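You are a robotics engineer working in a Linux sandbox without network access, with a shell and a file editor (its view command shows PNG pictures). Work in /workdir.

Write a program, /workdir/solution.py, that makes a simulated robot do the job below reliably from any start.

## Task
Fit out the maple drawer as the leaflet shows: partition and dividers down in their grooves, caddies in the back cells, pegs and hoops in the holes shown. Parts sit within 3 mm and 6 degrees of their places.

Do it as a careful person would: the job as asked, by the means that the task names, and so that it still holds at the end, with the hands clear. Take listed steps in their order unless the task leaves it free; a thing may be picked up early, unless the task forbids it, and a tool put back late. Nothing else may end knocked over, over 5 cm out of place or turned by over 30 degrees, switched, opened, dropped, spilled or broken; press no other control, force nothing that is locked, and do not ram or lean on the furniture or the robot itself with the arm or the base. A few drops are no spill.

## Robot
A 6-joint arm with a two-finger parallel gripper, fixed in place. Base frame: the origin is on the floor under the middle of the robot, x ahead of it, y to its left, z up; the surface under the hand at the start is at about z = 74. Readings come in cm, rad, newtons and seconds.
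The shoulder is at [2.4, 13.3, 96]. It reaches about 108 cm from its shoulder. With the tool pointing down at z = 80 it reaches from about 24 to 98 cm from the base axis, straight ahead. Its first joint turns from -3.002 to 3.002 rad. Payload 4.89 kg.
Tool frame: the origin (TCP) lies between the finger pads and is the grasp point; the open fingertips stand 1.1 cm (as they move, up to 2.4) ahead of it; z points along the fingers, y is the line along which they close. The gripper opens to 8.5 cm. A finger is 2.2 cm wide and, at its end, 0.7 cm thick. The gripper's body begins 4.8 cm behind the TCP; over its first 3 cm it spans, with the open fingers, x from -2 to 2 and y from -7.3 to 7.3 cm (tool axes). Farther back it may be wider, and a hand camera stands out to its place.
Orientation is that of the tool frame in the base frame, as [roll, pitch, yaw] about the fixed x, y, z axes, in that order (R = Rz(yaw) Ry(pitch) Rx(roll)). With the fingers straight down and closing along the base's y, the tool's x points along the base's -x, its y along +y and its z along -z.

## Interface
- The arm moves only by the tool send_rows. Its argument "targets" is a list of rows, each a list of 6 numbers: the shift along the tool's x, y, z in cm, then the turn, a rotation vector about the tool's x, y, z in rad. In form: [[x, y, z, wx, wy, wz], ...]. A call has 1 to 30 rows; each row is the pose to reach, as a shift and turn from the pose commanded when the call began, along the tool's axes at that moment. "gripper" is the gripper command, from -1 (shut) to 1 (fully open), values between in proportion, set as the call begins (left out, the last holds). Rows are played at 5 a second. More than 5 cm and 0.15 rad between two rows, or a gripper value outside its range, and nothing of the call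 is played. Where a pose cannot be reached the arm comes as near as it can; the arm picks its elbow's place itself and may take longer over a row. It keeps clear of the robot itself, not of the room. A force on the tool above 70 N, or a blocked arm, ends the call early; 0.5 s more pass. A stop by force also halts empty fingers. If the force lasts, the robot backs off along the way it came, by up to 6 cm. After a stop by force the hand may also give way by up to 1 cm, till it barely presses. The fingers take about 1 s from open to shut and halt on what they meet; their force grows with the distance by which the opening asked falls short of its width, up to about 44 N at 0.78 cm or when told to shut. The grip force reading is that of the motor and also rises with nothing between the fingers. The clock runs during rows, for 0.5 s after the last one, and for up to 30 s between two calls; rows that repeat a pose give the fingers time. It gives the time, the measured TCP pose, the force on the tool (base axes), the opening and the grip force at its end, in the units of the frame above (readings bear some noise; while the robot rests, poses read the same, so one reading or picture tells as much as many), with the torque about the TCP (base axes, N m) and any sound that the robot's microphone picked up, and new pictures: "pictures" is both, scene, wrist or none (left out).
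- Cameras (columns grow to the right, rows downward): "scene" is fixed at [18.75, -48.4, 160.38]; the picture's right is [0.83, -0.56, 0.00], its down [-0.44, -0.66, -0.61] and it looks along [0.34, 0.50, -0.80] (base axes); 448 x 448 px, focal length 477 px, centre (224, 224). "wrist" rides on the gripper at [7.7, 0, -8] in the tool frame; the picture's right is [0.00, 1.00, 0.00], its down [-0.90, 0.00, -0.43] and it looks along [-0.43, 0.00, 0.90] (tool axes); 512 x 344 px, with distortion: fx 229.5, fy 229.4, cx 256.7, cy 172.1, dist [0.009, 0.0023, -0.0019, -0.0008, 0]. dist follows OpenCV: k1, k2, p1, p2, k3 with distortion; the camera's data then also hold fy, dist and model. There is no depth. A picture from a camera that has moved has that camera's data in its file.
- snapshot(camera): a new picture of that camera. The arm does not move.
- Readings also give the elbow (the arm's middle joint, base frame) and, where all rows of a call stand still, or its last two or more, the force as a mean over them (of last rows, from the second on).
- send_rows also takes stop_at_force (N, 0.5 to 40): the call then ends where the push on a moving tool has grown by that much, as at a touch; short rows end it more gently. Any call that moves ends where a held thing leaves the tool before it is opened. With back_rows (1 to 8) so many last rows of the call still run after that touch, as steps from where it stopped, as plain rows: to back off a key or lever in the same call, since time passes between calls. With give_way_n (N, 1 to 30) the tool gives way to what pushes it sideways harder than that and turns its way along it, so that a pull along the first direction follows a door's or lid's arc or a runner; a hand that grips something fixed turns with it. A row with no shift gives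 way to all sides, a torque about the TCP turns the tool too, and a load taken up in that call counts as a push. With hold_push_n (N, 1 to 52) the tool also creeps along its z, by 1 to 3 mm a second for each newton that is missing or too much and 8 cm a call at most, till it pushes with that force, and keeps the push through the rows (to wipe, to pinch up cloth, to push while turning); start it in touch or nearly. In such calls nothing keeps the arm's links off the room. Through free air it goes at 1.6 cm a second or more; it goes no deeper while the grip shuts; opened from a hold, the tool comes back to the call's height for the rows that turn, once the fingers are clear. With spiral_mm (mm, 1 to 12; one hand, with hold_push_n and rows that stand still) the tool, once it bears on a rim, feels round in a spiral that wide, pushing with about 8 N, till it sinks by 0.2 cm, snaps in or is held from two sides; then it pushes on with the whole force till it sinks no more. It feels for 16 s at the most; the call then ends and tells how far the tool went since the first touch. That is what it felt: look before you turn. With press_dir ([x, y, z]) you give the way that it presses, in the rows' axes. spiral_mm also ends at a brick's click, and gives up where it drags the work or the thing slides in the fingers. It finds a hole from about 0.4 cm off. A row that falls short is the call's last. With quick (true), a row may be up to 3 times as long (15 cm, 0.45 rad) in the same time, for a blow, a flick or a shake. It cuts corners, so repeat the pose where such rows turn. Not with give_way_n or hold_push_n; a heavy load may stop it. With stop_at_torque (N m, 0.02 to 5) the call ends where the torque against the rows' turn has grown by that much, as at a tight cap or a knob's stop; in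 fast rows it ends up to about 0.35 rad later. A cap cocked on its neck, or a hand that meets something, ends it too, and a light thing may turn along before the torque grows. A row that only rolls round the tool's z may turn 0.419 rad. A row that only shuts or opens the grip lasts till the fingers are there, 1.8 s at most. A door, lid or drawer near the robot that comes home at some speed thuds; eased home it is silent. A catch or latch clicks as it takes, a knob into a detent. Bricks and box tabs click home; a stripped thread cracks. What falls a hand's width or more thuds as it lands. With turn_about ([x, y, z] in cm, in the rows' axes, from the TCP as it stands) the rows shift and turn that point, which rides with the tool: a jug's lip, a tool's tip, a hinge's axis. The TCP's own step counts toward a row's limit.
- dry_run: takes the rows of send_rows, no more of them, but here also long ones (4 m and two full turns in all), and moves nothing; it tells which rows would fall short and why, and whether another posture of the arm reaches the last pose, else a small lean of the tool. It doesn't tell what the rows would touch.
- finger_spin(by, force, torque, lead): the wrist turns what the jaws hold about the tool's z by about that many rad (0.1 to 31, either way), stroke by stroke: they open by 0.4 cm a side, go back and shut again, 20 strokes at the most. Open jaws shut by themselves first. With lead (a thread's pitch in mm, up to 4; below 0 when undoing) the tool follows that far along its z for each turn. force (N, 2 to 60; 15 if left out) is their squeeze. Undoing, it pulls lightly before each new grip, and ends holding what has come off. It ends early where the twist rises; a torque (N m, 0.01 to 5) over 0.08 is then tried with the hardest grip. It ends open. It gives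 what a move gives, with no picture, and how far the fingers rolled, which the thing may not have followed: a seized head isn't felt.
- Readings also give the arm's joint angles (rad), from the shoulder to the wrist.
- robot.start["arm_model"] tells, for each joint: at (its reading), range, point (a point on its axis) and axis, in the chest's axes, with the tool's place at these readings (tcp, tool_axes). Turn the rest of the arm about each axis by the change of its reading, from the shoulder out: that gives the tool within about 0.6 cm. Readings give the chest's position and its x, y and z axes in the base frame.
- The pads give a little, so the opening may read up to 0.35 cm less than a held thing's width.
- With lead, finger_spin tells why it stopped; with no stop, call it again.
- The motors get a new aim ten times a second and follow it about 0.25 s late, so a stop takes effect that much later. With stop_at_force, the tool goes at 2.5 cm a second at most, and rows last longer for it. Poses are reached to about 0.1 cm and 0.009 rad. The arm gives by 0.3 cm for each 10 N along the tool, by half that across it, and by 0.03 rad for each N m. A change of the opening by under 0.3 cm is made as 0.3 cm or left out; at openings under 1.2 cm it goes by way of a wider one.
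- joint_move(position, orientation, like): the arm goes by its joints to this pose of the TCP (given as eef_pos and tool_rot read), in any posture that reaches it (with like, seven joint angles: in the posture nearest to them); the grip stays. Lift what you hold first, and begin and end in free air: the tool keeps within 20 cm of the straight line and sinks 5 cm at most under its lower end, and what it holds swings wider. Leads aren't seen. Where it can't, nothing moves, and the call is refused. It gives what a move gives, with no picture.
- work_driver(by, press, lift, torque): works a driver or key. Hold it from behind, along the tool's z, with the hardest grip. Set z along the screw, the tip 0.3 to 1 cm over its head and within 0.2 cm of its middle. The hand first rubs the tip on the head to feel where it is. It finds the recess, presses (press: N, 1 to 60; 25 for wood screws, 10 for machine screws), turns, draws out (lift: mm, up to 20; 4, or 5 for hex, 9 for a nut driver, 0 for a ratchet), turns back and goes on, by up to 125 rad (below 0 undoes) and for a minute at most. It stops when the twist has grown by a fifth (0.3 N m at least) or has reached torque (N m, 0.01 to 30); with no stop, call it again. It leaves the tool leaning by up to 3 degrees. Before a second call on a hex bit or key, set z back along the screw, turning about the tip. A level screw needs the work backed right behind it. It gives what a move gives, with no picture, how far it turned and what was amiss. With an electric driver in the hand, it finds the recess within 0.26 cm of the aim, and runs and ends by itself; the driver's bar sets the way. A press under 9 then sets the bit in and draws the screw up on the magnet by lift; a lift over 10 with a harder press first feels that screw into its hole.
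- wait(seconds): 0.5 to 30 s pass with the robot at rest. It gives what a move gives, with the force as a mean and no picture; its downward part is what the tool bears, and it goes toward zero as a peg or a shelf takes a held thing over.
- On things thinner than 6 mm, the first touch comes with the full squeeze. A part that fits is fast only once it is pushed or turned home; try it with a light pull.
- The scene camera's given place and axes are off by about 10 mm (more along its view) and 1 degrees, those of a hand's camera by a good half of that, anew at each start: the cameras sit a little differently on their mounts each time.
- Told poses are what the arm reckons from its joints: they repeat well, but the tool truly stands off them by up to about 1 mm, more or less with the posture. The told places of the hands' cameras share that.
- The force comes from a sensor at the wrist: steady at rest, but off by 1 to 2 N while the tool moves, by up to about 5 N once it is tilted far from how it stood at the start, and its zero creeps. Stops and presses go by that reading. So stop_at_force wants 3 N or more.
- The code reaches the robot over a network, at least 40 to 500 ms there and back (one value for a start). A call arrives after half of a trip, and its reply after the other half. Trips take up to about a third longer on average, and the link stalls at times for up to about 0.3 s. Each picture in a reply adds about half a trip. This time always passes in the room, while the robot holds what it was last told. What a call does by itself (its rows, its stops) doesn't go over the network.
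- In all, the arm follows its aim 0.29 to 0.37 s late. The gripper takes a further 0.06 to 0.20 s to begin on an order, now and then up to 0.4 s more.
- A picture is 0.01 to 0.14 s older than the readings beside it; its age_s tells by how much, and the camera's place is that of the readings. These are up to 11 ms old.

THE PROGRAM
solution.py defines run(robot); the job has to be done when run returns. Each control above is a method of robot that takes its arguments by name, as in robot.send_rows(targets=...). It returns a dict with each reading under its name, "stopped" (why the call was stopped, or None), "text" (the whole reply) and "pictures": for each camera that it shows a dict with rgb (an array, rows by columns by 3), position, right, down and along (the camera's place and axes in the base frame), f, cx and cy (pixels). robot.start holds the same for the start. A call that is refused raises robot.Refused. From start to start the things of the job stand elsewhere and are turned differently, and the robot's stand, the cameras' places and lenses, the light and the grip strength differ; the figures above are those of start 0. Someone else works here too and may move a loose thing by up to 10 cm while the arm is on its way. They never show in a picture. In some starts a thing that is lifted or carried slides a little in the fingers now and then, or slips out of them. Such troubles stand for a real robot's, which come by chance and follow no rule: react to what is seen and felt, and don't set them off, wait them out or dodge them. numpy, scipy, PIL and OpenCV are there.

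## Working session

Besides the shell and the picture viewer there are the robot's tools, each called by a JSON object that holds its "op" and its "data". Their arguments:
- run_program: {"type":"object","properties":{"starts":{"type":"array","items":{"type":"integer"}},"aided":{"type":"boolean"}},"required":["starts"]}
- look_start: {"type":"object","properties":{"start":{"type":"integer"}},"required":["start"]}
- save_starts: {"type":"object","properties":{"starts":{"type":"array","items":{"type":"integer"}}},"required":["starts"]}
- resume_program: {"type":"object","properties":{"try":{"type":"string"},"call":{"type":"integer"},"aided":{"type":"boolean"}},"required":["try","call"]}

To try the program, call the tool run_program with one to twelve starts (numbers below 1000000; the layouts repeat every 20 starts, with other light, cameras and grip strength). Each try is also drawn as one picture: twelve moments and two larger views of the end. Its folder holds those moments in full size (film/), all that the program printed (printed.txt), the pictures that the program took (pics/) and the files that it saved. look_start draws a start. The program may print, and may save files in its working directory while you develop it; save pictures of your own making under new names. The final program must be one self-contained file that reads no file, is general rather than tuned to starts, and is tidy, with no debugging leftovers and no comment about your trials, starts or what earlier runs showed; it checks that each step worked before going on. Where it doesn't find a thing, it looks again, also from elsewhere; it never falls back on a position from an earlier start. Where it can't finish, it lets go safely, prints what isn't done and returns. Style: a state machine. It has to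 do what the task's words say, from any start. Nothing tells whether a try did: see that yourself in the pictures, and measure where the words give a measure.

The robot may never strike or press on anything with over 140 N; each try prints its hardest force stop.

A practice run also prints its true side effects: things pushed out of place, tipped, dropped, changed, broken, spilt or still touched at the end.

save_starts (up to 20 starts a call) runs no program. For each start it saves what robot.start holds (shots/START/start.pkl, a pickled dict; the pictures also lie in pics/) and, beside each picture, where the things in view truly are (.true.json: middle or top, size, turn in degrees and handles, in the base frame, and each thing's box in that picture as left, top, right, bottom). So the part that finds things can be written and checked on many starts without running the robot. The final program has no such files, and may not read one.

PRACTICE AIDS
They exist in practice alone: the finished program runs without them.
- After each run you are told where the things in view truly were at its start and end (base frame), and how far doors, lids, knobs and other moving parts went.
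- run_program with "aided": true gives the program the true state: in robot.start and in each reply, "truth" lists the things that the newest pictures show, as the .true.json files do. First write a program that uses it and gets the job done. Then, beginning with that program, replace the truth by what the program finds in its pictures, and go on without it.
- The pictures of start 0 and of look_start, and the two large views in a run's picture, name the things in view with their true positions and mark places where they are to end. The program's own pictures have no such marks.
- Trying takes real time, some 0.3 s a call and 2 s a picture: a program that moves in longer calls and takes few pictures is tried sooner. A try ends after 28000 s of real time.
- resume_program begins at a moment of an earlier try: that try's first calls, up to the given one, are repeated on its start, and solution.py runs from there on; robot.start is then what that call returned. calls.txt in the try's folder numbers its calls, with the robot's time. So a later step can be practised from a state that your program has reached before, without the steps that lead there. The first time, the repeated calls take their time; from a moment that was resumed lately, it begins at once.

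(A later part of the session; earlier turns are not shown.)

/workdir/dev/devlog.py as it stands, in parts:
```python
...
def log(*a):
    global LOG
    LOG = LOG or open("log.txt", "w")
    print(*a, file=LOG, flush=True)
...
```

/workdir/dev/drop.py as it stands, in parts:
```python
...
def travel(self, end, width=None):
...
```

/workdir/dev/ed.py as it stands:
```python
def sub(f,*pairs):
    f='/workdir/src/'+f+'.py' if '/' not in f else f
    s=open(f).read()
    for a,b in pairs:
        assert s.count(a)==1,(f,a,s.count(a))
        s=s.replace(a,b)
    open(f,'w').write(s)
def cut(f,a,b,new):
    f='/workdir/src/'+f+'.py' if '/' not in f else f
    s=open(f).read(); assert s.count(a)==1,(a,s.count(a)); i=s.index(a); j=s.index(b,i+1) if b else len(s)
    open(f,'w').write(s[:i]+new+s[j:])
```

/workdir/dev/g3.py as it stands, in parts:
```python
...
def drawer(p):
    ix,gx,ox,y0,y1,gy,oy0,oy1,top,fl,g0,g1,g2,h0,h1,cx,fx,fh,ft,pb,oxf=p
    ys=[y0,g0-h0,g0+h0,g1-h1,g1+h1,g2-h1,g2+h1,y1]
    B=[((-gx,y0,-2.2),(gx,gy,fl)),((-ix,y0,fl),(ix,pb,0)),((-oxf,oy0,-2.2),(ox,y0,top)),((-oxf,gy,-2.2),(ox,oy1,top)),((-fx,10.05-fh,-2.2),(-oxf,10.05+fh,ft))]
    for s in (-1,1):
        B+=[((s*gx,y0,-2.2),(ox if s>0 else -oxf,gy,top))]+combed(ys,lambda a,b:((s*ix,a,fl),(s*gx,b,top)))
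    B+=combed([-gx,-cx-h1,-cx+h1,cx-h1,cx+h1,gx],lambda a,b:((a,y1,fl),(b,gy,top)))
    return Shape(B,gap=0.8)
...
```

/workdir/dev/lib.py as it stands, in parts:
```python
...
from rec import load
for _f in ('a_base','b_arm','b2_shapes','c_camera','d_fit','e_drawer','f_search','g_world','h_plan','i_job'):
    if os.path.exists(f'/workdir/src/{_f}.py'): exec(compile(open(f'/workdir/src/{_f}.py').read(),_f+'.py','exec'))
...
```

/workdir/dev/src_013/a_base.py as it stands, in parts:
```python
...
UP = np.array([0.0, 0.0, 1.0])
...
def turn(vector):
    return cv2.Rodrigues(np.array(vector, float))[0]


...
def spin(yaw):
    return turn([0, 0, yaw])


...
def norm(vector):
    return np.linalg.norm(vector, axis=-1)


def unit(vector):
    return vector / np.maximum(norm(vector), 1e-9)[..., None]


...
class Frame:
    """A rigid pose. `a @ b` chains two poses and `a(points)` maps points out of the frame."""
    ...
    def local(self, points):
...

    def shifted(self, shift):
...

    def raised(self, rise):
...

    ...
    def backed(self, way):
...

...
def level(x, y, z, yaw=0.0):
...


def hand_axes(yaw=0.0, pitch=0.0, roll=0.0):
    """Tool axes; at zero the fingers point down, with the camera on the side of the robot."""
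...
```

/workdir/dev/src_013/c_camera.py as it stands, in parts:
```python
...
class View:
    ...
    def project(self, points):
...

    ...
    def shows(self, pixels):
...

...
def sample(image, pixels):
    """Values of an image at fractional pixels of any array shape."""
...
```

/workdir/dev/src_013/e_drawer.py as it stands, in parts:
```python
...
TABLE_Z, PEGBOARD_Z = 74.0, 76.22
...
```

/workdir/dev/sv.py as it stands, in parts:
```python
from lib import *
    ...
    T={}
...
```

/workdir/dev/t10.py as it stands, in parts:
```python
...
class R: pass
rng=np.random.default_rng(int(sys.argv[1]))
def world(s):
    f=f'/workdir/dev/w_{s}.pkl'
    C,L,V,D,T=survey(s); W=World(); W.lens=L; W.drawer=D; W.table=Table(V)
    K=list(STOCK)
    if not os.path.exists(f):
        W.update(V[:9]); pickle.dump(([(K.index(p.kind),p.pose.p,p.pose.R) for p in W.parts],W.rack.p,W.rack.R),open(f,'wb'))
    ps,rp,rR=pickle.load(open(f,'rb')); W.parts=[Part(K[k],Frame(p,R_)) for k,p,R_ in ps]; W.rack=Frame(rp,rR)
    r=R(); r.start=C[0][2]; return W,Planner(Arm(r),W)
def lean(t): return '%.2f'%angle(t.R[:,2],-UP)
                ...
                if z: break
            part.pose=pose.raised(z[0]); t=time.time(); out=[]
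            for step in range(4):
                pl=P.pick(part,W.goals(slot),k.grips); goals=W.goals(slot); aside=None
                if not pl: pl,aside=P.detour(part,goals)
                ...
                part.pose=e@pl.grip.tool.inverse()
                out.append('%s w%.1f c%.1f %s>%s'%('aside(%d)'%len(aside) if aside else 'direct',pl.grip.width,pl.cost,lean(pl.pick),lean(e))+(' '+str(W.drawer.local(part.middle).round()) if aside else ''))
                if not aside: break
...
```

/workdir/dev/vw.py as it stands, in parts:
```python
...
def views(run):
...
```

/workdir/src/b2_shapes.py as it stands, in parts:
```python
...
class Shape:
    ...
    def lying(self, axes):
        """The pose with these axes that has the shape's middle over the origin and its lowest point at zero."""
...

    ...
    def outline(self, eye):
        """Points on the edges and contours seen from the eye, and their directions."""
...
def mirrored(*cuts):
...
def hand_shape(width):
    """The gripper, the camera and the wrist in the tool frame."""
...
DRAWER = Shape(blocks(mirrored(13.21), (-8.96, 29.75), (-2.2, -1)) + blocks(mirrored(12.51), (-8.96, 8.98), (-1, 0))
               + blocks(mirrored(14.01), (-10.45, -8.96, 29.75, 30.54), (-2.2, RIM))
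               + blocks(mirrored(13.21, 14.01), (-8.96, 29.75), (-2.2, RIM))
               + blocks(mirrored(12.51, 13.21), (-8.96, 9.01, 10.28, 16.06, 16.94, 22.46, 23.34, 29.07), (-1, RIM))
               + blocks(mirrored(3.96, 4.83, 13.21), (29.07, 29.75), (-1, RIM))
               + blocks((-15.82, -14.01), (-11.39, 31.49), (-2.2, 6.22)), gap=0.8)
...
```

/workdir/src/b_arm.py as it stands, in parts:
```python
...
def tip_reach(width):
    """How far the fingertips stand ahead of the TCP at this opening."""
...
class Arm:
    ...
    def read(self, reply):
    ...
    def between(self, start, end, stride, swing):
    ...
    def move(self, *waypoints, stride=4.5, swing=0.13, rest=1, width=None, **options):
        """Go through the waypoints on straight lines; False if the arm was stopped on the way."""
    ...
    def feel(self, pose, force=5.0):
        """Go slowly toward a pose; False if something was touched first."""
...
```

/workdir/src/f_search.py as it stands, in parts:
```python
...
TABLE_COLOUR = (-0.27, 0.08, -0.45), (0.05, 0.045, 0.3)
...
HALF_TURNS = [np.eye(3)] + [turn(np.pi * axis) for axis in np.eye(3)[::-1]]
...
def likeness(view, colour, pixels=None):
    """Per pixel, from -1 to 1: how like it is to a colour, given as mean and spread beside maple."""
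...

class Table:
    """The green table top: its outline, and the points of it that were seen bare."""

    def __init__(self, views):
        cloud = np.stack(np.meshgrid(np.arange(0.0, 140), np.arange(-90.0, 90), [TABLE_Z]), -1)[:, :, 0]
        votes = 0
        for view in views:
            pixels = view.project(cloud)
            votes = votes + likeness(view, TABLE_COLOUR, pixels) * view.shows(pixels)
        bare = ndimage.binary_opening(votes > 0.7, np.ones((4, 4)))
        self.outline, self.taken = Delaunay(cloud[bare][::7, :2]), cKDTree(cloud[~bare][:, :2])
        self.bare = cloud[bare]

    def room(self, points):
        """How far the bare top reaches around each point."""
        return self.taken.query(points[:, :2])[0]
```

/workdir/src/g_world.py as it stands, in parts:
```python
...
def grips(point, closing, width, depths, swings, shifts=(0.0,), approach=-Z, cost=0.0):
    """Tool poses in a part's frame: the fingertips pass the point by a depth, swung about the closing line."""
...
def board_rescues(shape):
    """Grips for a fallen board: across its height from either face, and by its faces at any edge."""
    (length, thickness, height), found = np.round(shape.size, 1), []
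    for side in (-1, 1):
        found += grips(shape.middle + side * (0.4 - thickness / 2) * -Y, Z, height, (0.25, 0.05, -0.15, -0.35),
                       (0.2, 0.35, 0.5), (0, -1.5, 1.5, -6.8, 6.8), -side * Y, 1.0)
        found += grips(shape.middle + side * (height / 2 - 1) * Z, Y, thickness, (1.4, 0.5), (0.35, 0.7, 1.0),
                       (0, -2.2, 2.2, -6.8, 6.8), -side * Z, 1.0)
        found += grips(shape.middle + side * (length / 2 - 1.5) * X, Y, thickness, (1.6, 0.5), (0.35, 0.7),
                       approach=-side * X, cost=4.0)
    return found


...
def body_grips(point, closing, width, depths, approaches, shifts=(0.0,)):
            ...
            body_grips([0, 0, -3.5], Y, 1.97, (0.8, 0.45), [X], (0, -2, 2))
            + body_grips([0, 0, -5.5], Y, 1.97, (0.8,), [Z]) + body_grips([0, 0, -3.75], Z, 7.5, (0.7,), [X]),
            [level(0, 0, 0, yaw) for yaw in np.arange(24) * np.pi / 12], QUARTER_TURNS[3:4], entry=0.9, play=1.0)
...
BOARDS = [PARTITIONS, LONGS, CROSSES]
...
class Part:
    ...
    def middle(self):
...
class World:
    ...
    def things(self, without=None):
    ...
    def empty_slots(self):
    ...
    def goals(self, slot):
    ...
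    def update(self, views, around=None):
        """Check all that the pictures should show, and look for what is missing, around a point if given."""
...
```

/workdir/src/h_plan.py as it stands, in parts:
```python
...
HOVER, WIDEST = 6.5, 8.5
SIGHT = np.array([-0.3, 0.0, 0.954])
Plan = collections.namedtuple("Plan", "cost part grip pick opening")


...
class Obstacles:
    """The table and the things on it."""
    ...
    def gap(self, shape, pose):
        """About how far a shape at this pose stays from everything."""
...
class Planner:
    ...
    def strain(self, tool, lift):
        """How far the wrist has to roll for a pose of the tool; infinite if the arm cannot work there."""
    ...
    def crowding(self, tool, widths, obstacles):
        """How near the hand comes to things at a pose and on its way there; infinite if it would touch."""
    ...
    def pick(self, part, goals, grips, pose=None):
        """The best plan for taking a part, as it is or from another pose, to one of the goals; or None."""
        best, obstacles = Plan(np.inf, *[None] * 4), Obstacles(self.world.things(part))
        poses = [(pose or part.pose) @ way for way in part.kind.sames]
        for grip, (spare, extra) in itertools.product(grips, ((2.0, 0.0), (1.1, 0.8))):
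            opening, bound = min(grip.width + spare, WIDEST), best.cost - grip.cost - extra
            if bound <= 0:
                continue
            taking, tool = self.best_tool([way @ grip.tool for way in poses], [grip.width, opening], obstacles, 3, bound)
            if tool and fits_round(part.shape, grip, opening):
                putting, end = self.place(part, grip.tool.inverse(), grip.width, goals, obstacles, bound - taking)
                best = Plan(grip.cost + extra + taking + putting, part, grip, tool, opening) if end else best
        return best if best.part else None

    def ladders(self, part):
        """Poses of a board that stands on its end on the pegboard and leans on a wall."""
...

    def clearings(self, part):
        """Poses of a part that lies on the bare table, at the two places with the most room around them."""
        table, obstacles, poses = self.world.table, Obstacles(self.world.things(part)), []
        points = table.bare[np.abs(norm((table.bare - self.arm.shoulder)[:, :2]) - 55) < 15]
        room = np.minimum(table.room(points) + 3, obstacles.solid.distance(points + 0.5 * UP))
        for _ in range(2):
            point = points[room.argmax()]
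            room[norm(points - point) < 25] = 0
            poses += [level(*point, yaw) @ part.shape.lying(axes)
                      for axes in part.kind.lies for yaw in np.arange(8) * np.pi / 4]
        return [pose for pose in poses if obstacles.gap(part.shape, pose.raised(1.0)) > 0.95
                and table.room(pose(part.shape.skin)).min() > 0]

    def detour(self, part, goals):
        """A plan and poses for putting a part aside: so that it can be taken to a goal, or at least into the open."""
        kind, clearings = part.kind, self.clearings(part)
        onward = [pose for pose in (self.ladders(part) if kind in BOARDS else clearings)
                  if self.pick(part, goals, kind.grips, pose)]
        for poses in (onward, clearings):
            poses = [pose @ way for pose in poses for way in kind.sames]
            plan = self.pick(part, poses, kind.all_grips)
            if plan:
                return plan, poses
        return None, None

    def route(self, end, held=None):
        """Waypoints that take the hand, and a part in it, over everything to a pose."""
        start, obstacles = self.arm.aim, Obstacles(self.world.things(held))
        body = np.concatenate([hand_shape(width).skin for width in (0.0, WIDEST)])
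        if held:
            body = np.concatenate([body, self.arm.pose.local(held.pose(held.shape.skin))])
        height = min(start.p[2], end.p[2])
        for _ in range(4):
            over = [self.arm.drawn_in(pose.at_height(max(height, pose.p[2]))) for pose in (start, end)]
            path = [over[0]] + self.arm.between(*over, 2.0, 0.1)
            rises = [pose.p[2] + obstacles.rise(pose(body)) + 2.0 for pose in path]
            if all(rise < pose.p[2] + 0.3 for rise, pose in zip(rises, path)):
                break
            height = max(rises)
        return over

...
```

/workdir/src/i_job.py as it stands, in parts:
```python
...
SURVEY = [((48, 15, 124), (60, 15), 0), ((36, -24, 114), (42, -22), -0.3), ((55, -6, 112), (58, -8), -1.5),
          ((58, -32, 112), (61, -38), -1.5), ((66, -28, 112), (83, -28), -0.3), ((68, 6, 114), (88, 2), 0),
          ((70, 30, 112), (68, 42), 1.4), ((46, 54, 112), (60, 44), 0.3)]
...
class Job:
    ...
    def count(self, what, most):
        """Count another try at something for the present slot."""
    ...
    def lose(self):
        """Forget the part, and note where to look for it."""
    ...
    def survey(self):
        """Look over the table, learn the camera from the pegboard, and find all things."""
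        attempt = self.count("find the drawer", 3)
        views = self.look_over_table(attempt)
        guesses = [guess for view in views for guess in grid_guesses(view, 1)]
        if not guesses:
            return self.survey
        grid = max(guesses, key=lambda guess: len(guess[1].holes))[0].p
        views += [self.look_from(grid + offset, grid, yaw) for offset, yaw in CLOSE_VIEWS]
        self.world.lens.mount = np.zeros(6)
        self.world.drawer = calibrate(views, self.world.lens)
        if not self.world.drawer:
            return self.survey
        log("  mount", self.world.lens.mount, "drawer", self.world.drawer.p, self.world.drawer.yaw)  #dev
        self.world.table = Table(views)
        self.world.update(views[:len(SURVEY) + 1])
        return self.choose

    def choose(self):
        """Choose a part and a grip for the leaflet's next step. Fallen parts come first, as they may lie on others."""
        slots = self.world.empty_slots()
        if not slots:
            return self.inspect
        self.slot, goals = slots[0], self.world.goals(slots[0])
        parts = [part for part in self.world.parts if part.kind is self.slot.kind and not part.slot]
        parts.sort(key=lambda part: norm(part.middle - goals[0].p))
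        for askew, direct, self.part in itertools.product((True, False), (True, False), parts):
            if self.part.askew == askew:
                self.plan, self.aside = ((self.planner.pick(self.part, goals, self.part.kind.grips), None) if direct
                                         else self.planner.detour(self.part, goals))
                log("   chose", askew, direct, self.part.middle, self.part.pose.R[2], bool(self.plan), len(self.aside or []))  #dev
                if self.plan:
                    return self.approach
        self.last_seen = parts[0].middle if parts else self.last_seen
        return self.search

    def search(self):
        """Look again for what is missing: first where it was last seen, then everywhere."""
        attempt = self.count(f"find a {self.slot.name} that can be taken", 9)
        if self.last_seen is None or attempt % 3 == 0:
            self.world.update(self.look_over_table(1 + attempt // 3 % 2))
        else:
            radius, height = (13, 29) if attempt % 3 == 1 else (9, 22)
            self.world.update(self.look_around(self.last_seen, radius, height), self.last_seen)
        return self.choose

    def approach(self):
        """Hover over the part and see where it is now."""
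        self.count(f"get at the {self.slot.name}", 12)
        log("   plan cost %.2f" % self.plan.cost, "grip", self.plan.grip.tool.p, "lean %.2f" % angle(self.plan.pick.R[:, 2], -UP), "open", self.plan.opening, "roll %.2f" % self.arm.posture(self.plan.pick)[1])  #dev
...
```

```bash
cd /workdir && python - <<'E'
import sys; sys.path[:0]=['dev']
from ed import *
cut('f_search','class Table:',None,'''class Table:
    """The green table top, as a grid of points."""

    def __init__(self, views):
        self.points = np.stack(np.meshgrid(np.arange(0.0, 140), np.arange(-90.0, 90), [TABLE_Z]), -1)[:, :, 0]
        votes = 0
        for view in views:
            pixels = view.project(self.points)
            votes = votes + likeness(view, TABLE_COLOUR, pixels) * view.shows(pixels)
        self.top = ndimage.binary_opening(votes > 0.7, np.ones((4, 4)))
        self.outline = Delaunay(self.points[self.top][::7, :2])

    def add(self, things):
        """Count as top what these things hide of it. What is left out then is its edge and things of no concern."""
        flat = self.points[..., :2]
        gaps = cKDTree(np.concatenate([pose(shape.skin)[:, :2] for shape, pose in things])).query(flat)[0]
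        self.top = ndimage.binary_closing(self.top | (gaps < 4), iterations=3) & (self.outline.find_simplex(flat) >= 0)

    def room(self, points):
        """How far the top reaches around each point."""
        return sample(np.float32(ndimage.distance_transform_edt(self.top)), points[:, :2] - self.points[0, 0, :2])
''')
sub('g_world',
('''        found += grips(shape.middle + side * (length / 2 - 1.5) * X, Y, thickness, (1.6, 0.5), (0.35, 0.7),
                       approach=-side * X, cost=4.0)
''',''),
('''    """Grips for a fallen board: across its height from either face, and by its faces at any edge."""
    (length, thickness, height), found = np.round(shape.size, 1), []
''','''    """Grips for a fallen board: across its height from either face, and by its faces at either long edge."""
    (length, thickness, height), found = np.round(shape.size, 1), []
    shifts = [0, *mirrored(2.2, 6.8, length / 2 - 2)]
'''),
('(0.2, 0.35, 0.5), (0, -1.5, 1.5, -6.8, 6.8), -side * Y, 1.0)','(0.2, 0.35, 0.5), shifts, -side * Y, 1.0)'),
('''                       (0, -2.2, 2.2, -6.8, 6.8), -side * Z, 1.0)''','''                       shifts, -side * Z, 1.0)'''),
('''(0.8,), [Z]) + body_grips([0, 0, -3.75], Z, 7.5, (0.7,), [X]),''','''(0.8,), [Z]),'''),
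)
cut('h_plan','    def clearings(self','    def route(','''    def clearings(self, part):
        """Poses of a part that lies on the table, at the two places with the most room around them."""
        table, obstacles, poses = self.world.table, Obstacles(self.world.things(part)), []
        points = table.points[np.abs(norm((table.points - self.arm.shoulder)[..., :2]) - 60) < 17]
        room = np.minimum(0.7 * table.room(points), obstacles.solid.distance(points + 0.5 * UP))
        for _ in range(2):
            point = points[room.argmax()]
            room[norm(points - point) < 20] = 0
            poses += [level(*point, yaw) @ part.shape.lying(axes)
                      for axes in part.kind.lies for yaw in np.arange(8) * np.pi / 4]
        return [pose for pose in poses if obstacles.gap(part.shape, pose.raised(1.0)) > 0.95
                and table.room(pose(part.shape.skin)).min() > 2]

    def direct(self, part, goals):
        return self.pick(part, goals, part.kind.grips)

    def detour(self, part, goals):
        """A plan for putting a part aside: so that it can be taken to a goal from there, or at least into the open."""
        kind, clearings = part.kind, self.clearings(part)
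        onward = [pose for pose in (self.ladders(part) if kind in BOARDS else clearings)
                  if self.pick(part, goals, kind.grips, pose)]
        for poses in (onward, clearings):
            poses = [pose @ way for pose in poses for way in kind.sames]
            plan = self.pick(part, poses, kind.all_grips)
            if plan:
                return plan._replace(aside=poses)
        return None

    def slides(self, part, way):
        """Whether a part can go this way without pressing into anything."""
        obstacles = Obstacles(self.world.things(part))
        gaps = [obstacles.gap(part.shape, part.pose.shifted(share * way)) for share in np.linspace(0, 1, 7)]
        return min(gaps) > min(gaps[0], 0) - 0.25

    def stroke(self, part, way):
        """Two poses between which the shut fingers push a part this way and touch nothing else; or None."""
        obstacles, alone = Obstacles(self.world.things(part)), Obstacles([(part.shape, part.pose)])
        hand, ahead, heading = hand_shape(0.0), unit(way), np.arctan2(way[1], way[0])
        for depth, quarter in itertools.product((0.7, 0.2), (1, 3, 0, 2)):
            axes = hand_axes(heading + quarter * np.pi / 2)
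            tool = Frame(part.pose(part.shape.pivot) + (tip_reach(0) - depth) * UP, axes)
            poses = (tool.shifted(-back * ahead) for back in np.arange(16, 0, -0.3))
            touch = next((pose for pose in poses if alone.gap(hand, pose) < 0.1), tool)
            start, end = touch.shifted(-1.2 * ahead), touch.shifted(way)
            if all(self.strain(pose, 0) + self.crowding(pose, [0.0], obstacles) < np.inf
                   for pose in [start] + self.arm.between(start, end, 1.5, 1)):
                return start, end
        return None

    def shove(self, part, _):
        """A plan for pushing a part that cannot be gripped to where it can."""
        longest, clearings = part.pose.R[:, part.shape.size.argmax()], self.clearings(part)
        for length, eighth in itertools.product((5.5, 9.0), (0, 4, 2, 6, 1, 3, 5, 7)):
            way = length * spin(np.arctan2(longest[1], longest[0]) + eighth * np.pi / 4) @ X
            if self.slides(part, way) and self.world.table.room(part.middle[None] + way)[0] > 8:
                stroke = self.stroke(part, way)
                if stroke and self.pick(part, clearings, part.kind.all_grips, part.pose.shifted(way)):
                    return Shove(part, *stroke)
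        return None

    def plan(self, parts, goals):
        """The simplest plan for one of these parts. Those in the drawer come first, those under others last."""
        options = []
        for part in parts:
            outside = (np.abs(self.world.drawer.local(part.middle) - DRAWER.middle) > DRAWER.size / 2)[:2].any()
            covered, distance = not self.slides(part, 6 * UP), norm(part.middle - goals[0].p)
            options += [((outside, method == self.shove, covered, rank, not part.askew, distance), method, part)
                        for rank, method in enumerate((self.direct, self.detour, self.shove))]
        for key, method, part in sorted(options, key=lambda option: option[0]):
            plan = method(part, goals)
            log("   chose", method.__name__, np.array(key), part.middle, part.pose.R[2], bool(plan))  #dev
            if plan:
                return plan
        return None

''')
sub('h_plan',
('''Plan = collections.namedtuple("Plan", "cost part grip pick opening")
''','''Plan = collections.namedtuple("Plan", "cost part grip pick opening aside", defaults=[None] * 5)
Shove = collections.namedtuple("Shove", "part start end")
'''),
('Plan(np.inf, *[None] * 4)','Plan(np.inf)'))
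cut('i_job','    def choose(self','    def search(','''    def choose(self):
        """Choose a part for the leaflet's next step, and how to take it."""
        slots = self.world.empty_slots()
        if not slots:
            return self.inspect
        self.slot = slots[0]
        parts = [part for part in self.world.parts if part.kind is self.slot.kind and not part.slot]
        self.plan = self.planner.plan(parts, self.world.goals(self.slot))
        if not self.plan:
            self.last_seen = parts[0].middle if parts else self.last_seen
            return self.search
        self.part = self.plan.part
        if isinstance(self.plan, Shove):
            return self.shove
        self.aside = self.plan.aside
        return self.approach

    def shove(self):
        """Push a fallen part, which the fingers cannot get round, clear of its neighbours."""
        self.count(f"push the {self.slot.name} clear", 5)
        arm, (part, start, end) = self.arm, self.plan
        self.travel(start.backed(HOVER), 0)
        if arm.feel(start):
            arm.feel(end, 10)
            log("   shoved", arm.pose.p - start.p, end.p - start.p, arm.force, (arm.reply["stopped"] or "")[:50])  #dev
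            part.pose = part.pose.shifted(arm.pose.p - start.p)
            arm.move(arm.aim.shifted(unit(start.p - end.p)))
        arm.move(arm.aim.backed(HOVER), stride=2.0)
        return self.lose()

''')
sub('i_job',('''        self.world.update(views[:len(SURVEY) + 1])
''','''        self.world.update(views[:len(SURVEY) + 1])
        self.world.table.add(self.world.things())
'''))
s=open('dev/t10.py').read()
s=s.replace("r=R(); r.start","W.table.add(W.things()); r=R(); r.start")
a=s.index("                pl=P.pick("); b=s.index("                c_,e=")
s=s[:a]+'''                goals=W.goals(slot); pl=P.plan([part],goals)
                if not pl: out.append('NONE'); break
                if isinstance(pl,Shove):
                    w=pl.end.p-pl.start.p; w=w-1.2*unit(w); part.pose=part.pose.shifted(w); out.append('shove %s'%w[:2].round()); continue
                aside=pl.aside
'''+s[b:]
s=s.replace("str(W.drawer.local(part.middle).round())","str(part.middle[:2].round())")
s=s.replace("            part.pose=pose.raised(z[0]);","""            if k in BOARDS and n<4 and rng.uniform()<.6:
                a=rng.uniform(.6,1.1); ax=turn([-a,0,0])@HALF_TURNS[0]; q=level(home.p[0]+rng.normal()*.5,home.p[1]+3.7,76.3)@k.shape.lying(ax); pose=q.shifted([0,q.p[1]*0+home.p[1]+3.7-q(k.shape.skin)[:,1].max(),0]); z=[0]; xy=np.array([a*10,0])
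            part.pose=pose.raised(z[0]);""")
open('dev/t10.py','w').write(s)
E
(timeout 560 python dev/t10.py 1 40 41 42 43 44 > dev/o1.txt 2>&1 & timeout 560 python dev/t10.py 2 45 46 47 48 49 > dev/o2.txt 2>&1; wait); cat dev/o1.txt dev/o2.txt | sed 's/ 0.00>0.00//; s/aside/A/g; s/direct/D/' | cut -c1-190
```

```text
== 40 [53.42  4.93 76.22] -0.00
partition [52. 41.] 2.3 shove [5. 0.] | A(11) w6.0 c9.8 0.20>1.27 [41.  5.] | D w1.2 c4.4 0.87>0.70 t 9
long [49. 44.] 2.3 A(12) w5.6 c8.1 0.50>0.97 [41.  5.] | D w0.8 c4.4 0.87>0.70 t 3
cross [53. 52.] 2.3 A(10) w5.6 c8.6 0.35>1.12 [41.  5.] | D w0.8 c7.4 1.22>0.35 t 5
cross [51. 50.] 2.3 A(10) w5.6 c4.9 0.50>0.97 [41.  5.] | D w0.8 c7.3 0.87>0.70 t 4
caddy [ 37. -16.] 0.8 A(24) w3.4 c8.8 0.97>0.60 [ 70. -40.] | D w1.2 c0.3 t 3
hoop [ 51. -23.] 1.5 A(24) w0.6 c3.2 [ 70. -40.] | D w0.6 c11.0 0.72>0.85 t 21
hoop [53.  2.] 2.3 A(32) w0.6 c4.4 [ 70. -40.] | A(32) w0.6 c4.4 0.00>0.00 [ 70. -40.] | A(32) w0.6 c4.4 0.00>0.00 [ 70. -40.] | A(32) w0.6 c4.4 0.00>0.00 [ 70. -40.] t 76
peg [ 72. -15.] 0 A(288) w2.0 c3.0 [ 79. -15.] | D w2.0 c7.8 0.62>0.95 t 43
== 41 [53.51  4.91 76.22] 0.00
partition [8. 0.] 0 shove [6. 0.] | A(4) w6.0 c7.2 0.75>0.20 [ 71. -40.] | A(11) w6.0 c6.3 0.35>1.12 [41.  5.] | D w1.2 c4.6 1.22>0.35 t 15
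long [10.  0.] 0 shove [6. 0.] | A(12) w5.6 c11.0 0.68>1.12 [41.  5.] | D w0.8 c4.4 0.87>0.70 t 11
cross [55. 42.] 2.3 A(10) w5.6 c5.1 0.50>0.97 [41.  5.] | D w0.8 c7.3 0.87>0.70 t 4
cross [54. 56.] 2.3 A(10) w5.6 c4.9 0.50>0.97 [41.  5.] | D w0.8 c7.3 0.87>0.70 t 4
caddy [ 40. -15.] 0 A(80) w5.3 c1.0 [ 71. -40.] | A(36) w5.3 c5.5 0.50>1.07 [ 44. -42.] | D w1.2 c0.4 0.00>0.00 t 7
hoop [ 56. -22.] 1.5 A(10) w0.6 c4.5 [ 65. -40.] | D w0.6 c11.4 0.72>0.85 t 18
hoop [ 65. -17.] 1.5 A(32) w0.6 c4.3 [ 79. -24.] | A(32) w0.6 c4.3 0.00>0.00 [ 79. -24.] | A(32) w0.6 c4.3 0.00>0.00 [ 79. -24.] | A(32) w0.6 c4.3 0.00>0.00 [ 79. -24.] t 75
peg [70. -8.] 1.5 D w2.0 c6.6 0.77>0.80 t 3
== 42 [62.31 -0.49 76.22] 0.00
partition [58. 36.] 2.3 A(11) w6.0 c9.3 0.50>0.97 [50. -1.] | D w1.2 c4.6 1.22>0.35 t 3
long [60. 34.] 2.3 NONE t 12
cross [63. 38.] 2.3 A(12) w5.6 c4.8 0.50>0.97 [50. -1.] | D w0.8 c7.3 0.87>0.70 t 4
cross [61. 55.] 2.3 A(12) w5.6 c4.7 0.50>0.97 [50. -1.] | D w0.8 c7.3 0.87>0.70 t 4
caddy [ 55. -16.] 1.5 A(24) w1.2 c3.8 [ 52. -51.] | D w1.2 c4.5 0.72>0.85 t 3
hoop [68.  0.] 2.3 D w0.6 c11.2 0.72>0.85 t 1
hoop [69. -2.] 2.3 NONE t 11
peg [ 45. -29.] 0 D w2.0 c8.4 0.47>1.10 t 2
== 43 [56.68 -0.76 76.22] 0.01
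partition [46. 35.] 2.3 A(11) w6.0 c6.8 0.50>0.97 [44. -1.] | D w1.2 c4.6 1.22>0.35 t 3
long [11.  0.] 0 NONE t 15
cross [7. 0.] 0 A(10) w5.6 c9.1 0.97>0.97 [44. -1.] | D w0.8 c7.4 0.87>0.70 t 5
cross [63. 55.] 2.3 A(10) w5.6 c5.1 0.50>0.97 [44. -1.] | D w0.8 c7.3 0.87>0.70 t 4
caddy [ 47. -18.] 0 A(80) w5.3 c1.4 [50. 63.] | A(34) w3.4 c5.8 0.50>1.07 [50. 63.] | D w1.2 c0.3 0.00>0.00 t 6
hoop [ 58. -25.] 1.5 A(14) w0.6 c4.5 [50. 63.] | D w0.6 c11.0 0.72>0.85 t 17
hoop [ 72. -22.] 1.5 A(14) w0.6 c4.5 [ 59. -45.] | D w0.6 c11.6 0.72>0.85 t 16
peg [ 73. -14.] 1.5 D w2.0 c7.2 0.81>0.80 t 2
== 44 [73.45 -5.01 76.22] 0.00
partition [11.  0.] 0 NONE t 12
long [69. 33.] 2.3 A(10) w5.6 c8.0 0.35>1.12 [61. -5.] | D w0.8 c4.6 1.22>0.35 t 3
cross [75. 42.] 2.3 A(10) w5.6 c7.7 0.35>1.12 [61. -5.] | D w0.8 c7.3 0.87>0.70 t 4
cross [69. 47.] 2.3 A(10) w5.6 c5.5 0.50>0.97 [61. -5.] | D w0.8 c7.3 0.87>0.70 t 4
caddy [ 58. -27.] 0 A(28) w3.4 c5.3 0.50>1.07 [59. 55.] | D w1.2 c0.3 t 3
hoop [ 74. -28.] 1.5 A(2) w0.6 c4.3 [59. 55.] | A(2) w0.6 c4.3 0.00>0.00 [59. 55.] | A(2) w0.6 c4.3 0.00>0.00 [59. 55.] | A(2) w0.6 c4.3 0.00>0.00 [59. 55.] t 7
hoop [ 89. -29.] 1.5 D w1.4 c6.6 0.67>0.90 t 0
peg [ 61. -19.] 0 NONE t 45
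== 45 [67.1  10.25 76.22] -0.03
partition [9. 0.] 0 NONE t 13
long [9. 0.] 0 NONE t 9
cross [9. 0.] 0 A(10) w5.6 c9.0 0.72>1.27 [55. 11.] | D w0.8 c7.4 1.22>0.35 t 5
cross [72. 58.] 2.3 A(10) w5.6 c5.5 0.50>0.97 [55. 11.] | D w0.8 c7.4 1.22>0.35 t 4
caddy [57. -6.] 0 A(22) w1.2 c1.2 [ 63. -32.] | D w1.2 c4.8 0.72>0.85 t 4
hoop [ 65. -16.] 1.5 A(20) w0.6 c3.3 [56. -9.] | A(20) w0.6 c4.3 0.00>0.00 [56. -9.] | A(20) w0.6 c4.3 0.00>0.00 [56. -9.] | A(20) w0.6 c4.3 0.00>0.00 [56. -9.] t 54
hoop [82. -9.] 1.5 A(20) w0.6 c3.4 [ 61. -34.] | A(20) w0.6 c4.4 0.00>0.00 [ 61. -34.] | A(20) w0.6 c4.4 0.00>0.00 [ 61. -34.] | A(20) w0.6 c4.4 0.00>0.00 [ 61. -34.] t 50
peg [85. -9.] 1.5 D w2.0 c6.9 0.81>0.80 t 3
== 46 [61.28 -0.59 76.22] -0.01
partition [62.  9.] 2.3 A(10) w6.0 c6.2 0.50>0.97 [49. -0.] | D w1.2 c4.6 1.22>0.35 t 3
long [61. 36.] 2.3 A(12) w5.6 c7.6 0.20>1.27 [49. -0.] | D w0.8 c4.4 0.87>0.70 t 2
cross [8. 0.] 0 A(12) w5.6 c8.4 0.80>1.12 [49. -0.] | D w0.8 c7.5 1.22>0.35 t 5
cross [58. 54.] 2.3 A(12) w5.6 c4.9 0.50>0.97 [49. -0.] | D w0.8 c7.5 1.22>0.35 t 4
caddy [ 46. -17.] 0 A(32) w1.2 c3.6 0.25>0.25 [50. 63.] | D w1.2 c4.5 0.72>0.85 t 3
hoop [ 65. -21.] 1.5 A(18) w0.6 c8.3 0.42>0.42 [50. 63.] | D w0.6 c11.0 0.72>0.85 t 18
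hoop [ 73. -27.] 1.5 D w1.4 c10.1 0.87>1.03 t 0
peg [ 70. -15.] 1.5 shove [5. 2.] | A(312) w2.0 c4.0 0.52>0.00 [50. 63.] | D w2.0 c8.9 0.47>1.10 t 87
== 47 [63.52 -0.1  76.22] -0.00
partition [8. 0.] 0 NONE t 14
long [9. 0.] 0 NONE t 13
cross [7. 0.] 0 A(12) w5.6 c8.9 1.00>0.97 [51. -0.] | D w0.8 c7.3 0.87>0.70 t 5
cross [63. 40.] 2.3 A(12) w5.6 c4.8 0.50>0.97 [51. -0.] | D w0.8 c7.5 1.22>0.35 t 4
caddy [65. -1.] 2.3 A(34) w1.2 c1.1 [ 53. -48.] | D w1.2 c5.8 0.72>0.85 t 3
hoop [ 61. -26.] 1.5 D w1.4 c6.7 0.67>0.90 t 0
hoop [ 80. -22.] 1.5 D w1.4 c8.1 0.73>0.93 t 0
peg [82. -8.] 0 A(336) w2.0 c2.9 [ 65. -45.] | D w2.0 c8.9 0.47>1.10 t 38
== 48 [70.31 15.21 76.22] -3.13
partition [9. 0.] 0 shove [6. 0.] | A(4) w6.0 c6.8 0.71>0.00 [58. 55.] | A(9) w6.0 c6.3 0.35>1.12 [58. 15.] | D w1.2 c4.4 0.87>0.70 t 13
long [76. 34.] 2.3 A(10) w5.6 c9.3 0.35>1.12 [58. 15.] | D w0.8 c4.4 0.87>0.70 t 2
cross [66. 43.] 2.3 A(10) w5.6 c7.0 0.50>0.97 [58. 15.] | D w0.8 c6.9 0.87>0.70 t 4
cross [76. 36.] 2.3 A(10) w5.6 c4.8 0.50>0.97 [58. 15.] | D w0.8 c6.9 0.87>0.70 t 3
caddy [ 63. -23.] 0 A(30) w1.2 c2.8 [58. 48.] | D w1.2 c5.0 0.72>0.85 t 3
hoop [ 61. -21.] 0 D w0.6 c10.8 0.72>0.85 t 1
hoop [ 86. -29.] 1.5 A(12) w0.6 c3.3 [ 61. -31.] | A(12) w0.6 c4.4 0.00>0.00 [ 61. -31.] | A(12) w0.6 c4.4 0.00>0.00 [ 61. -31.] | A(12) w0.6 c4.4 0.00>0.00 [ 61. -31.] t 36
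peg [ 79. -22.] 1.5 D w2.0 c7.7 0.62>0.95 t 3
== 49 [62.38 -0.45 76.22] -0.01
partition [61. 34.] 2.3 NONE t 12
long [11.  0.] 0 NONE t 13
cross [9. 0.] 0 A(4) w5.6 c4.8 0.63>0.00 [ 56. -48.] | A(12) w5.6 c7.0 0.35>1.12 [50. -0.] | D w0.8 c7.5 1.22>0.35 t 10
cross [58. 51.] 2.3 A(12) w5.6 c5.5 0.50>0.97 [50. -0.] | D w0.8 c7.3 0.87>0.70 t 5
caddy [59. -2.] 2.3 A(32) w5.3 c6.1 0.50>1.07 [ 56. -48.] | D w1.2 c0.3 t 3
hoop [65. -1.] 2.3 A(10) w1.4 c5.8 [ 54. -48.] | D w0.6 c11.4 0.72>0.85 t 12
hoop [ 70. -18.] 1.5 A(10) w0.6 c4.5 [ 51. -28.] | D w0.6 c11.1 0.72>0.85 t 12
peg [ 55. -42.] 0 D w2.0 c8.8 0.47>1.10 t 2
```

```bash
cd /workdir; ls; wc -l src/*; ls dev runs | head -150
```

```text
dev
log.txt
pics
runs
shots
solution.py
src
start0
  105 src/a_base.py
  208 src/b2_shapes.py
  122 src/b_arm.py
  117 src/c_camera.py
   75 src/d_fit.py
   72 src/e_drawer.py
  169 src/f_search.py
  344 src/g_world.py
  213 src/h_plan.py
  353 src/i_job.py
 1778 total
dev:
a1.py
a2.py
a3.py
a4.py
a5.py
a6.py
a7.py
al.pkl
base.py
base2.py
build.sh
c0.npy
c2.py
cal0.py
cal_007.pkl
cal_008_start28.pkl
cal_008_start29.pkl
cal_008_start30.pkl
cal_008_start31.pkl
cal_008_start32.pkl
cal_008_start33.pkl
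cal_008_start34.pkl
cal_008_start35.pkl
cal_008_start36.pkl
cal_008_start37.pkl
cal_008_start38.pkl
cal_008_start39.pkl
cal_s40.pkl
cal_s41.pkl
cal_s42.pkl
cal_s43.pkl
cal_s44.pkl
cal_s45.pkl
cal_s46.pkl
cal_s47.pkl
cal_s48.pkl
cal_s49.pkl
cal_s50.pkl
cal_s51.pkl
cal_s52.pkl
cal_s53.pkl
cal_s54.pkl
cal_s55.pkl
cal_s56.pkl
cal_s57.pkl
cal_s58.pkl
cal_s59.pkl
col.py
cols.pkl
data.py
devlog.py
drop.py
ed.py
exp1.py
exp2.py
fake.py
fs.py
g1.py
g2.py
g3.py
geo.py
held.pkl
kin.py
kinds.py
lg.sh
lib.py
m1.py
m2.py
m3.py
m4.py
m5.py
m6.py
m_a.png
m_b.png
mk.sh
mont.py
o.txt
o1.txt
o2.txt
rec.py
s1.py
s2.py
set_all.py
show.py
showc.py
src_013
sum1.py
sv.py
t.png
t1.png
t1.py
t10.py
t11.py
t12.py
t13.py
t2.png
t2.py
t3.png
t3.py
t4.png
t4.py
t5.py
t6.py
t7.py
t8.py
t9.py
tail.py
u1.py
u10.py
u11.py
u12.py
u13.py
u2.py
u3.py
u4.py
u5.py
u6.py
u7.py
u8.py
u9.py
v1.py
v2.py
v3.py
v4.py
v5.py
v6.py
v7.py
vw.py
w_40.pkl
w_41.pkl
w_42.pkl
w_43.pkl
w_44.pkl
w_45.pkl
w_46.pkl
w_47.pkl
w_48.pkl
w_49.pkl
w_a.png
w_b.png

runs:
002_start1
003_start0
004_start0
005_start100
005_start101
005_start102
005_start103
```

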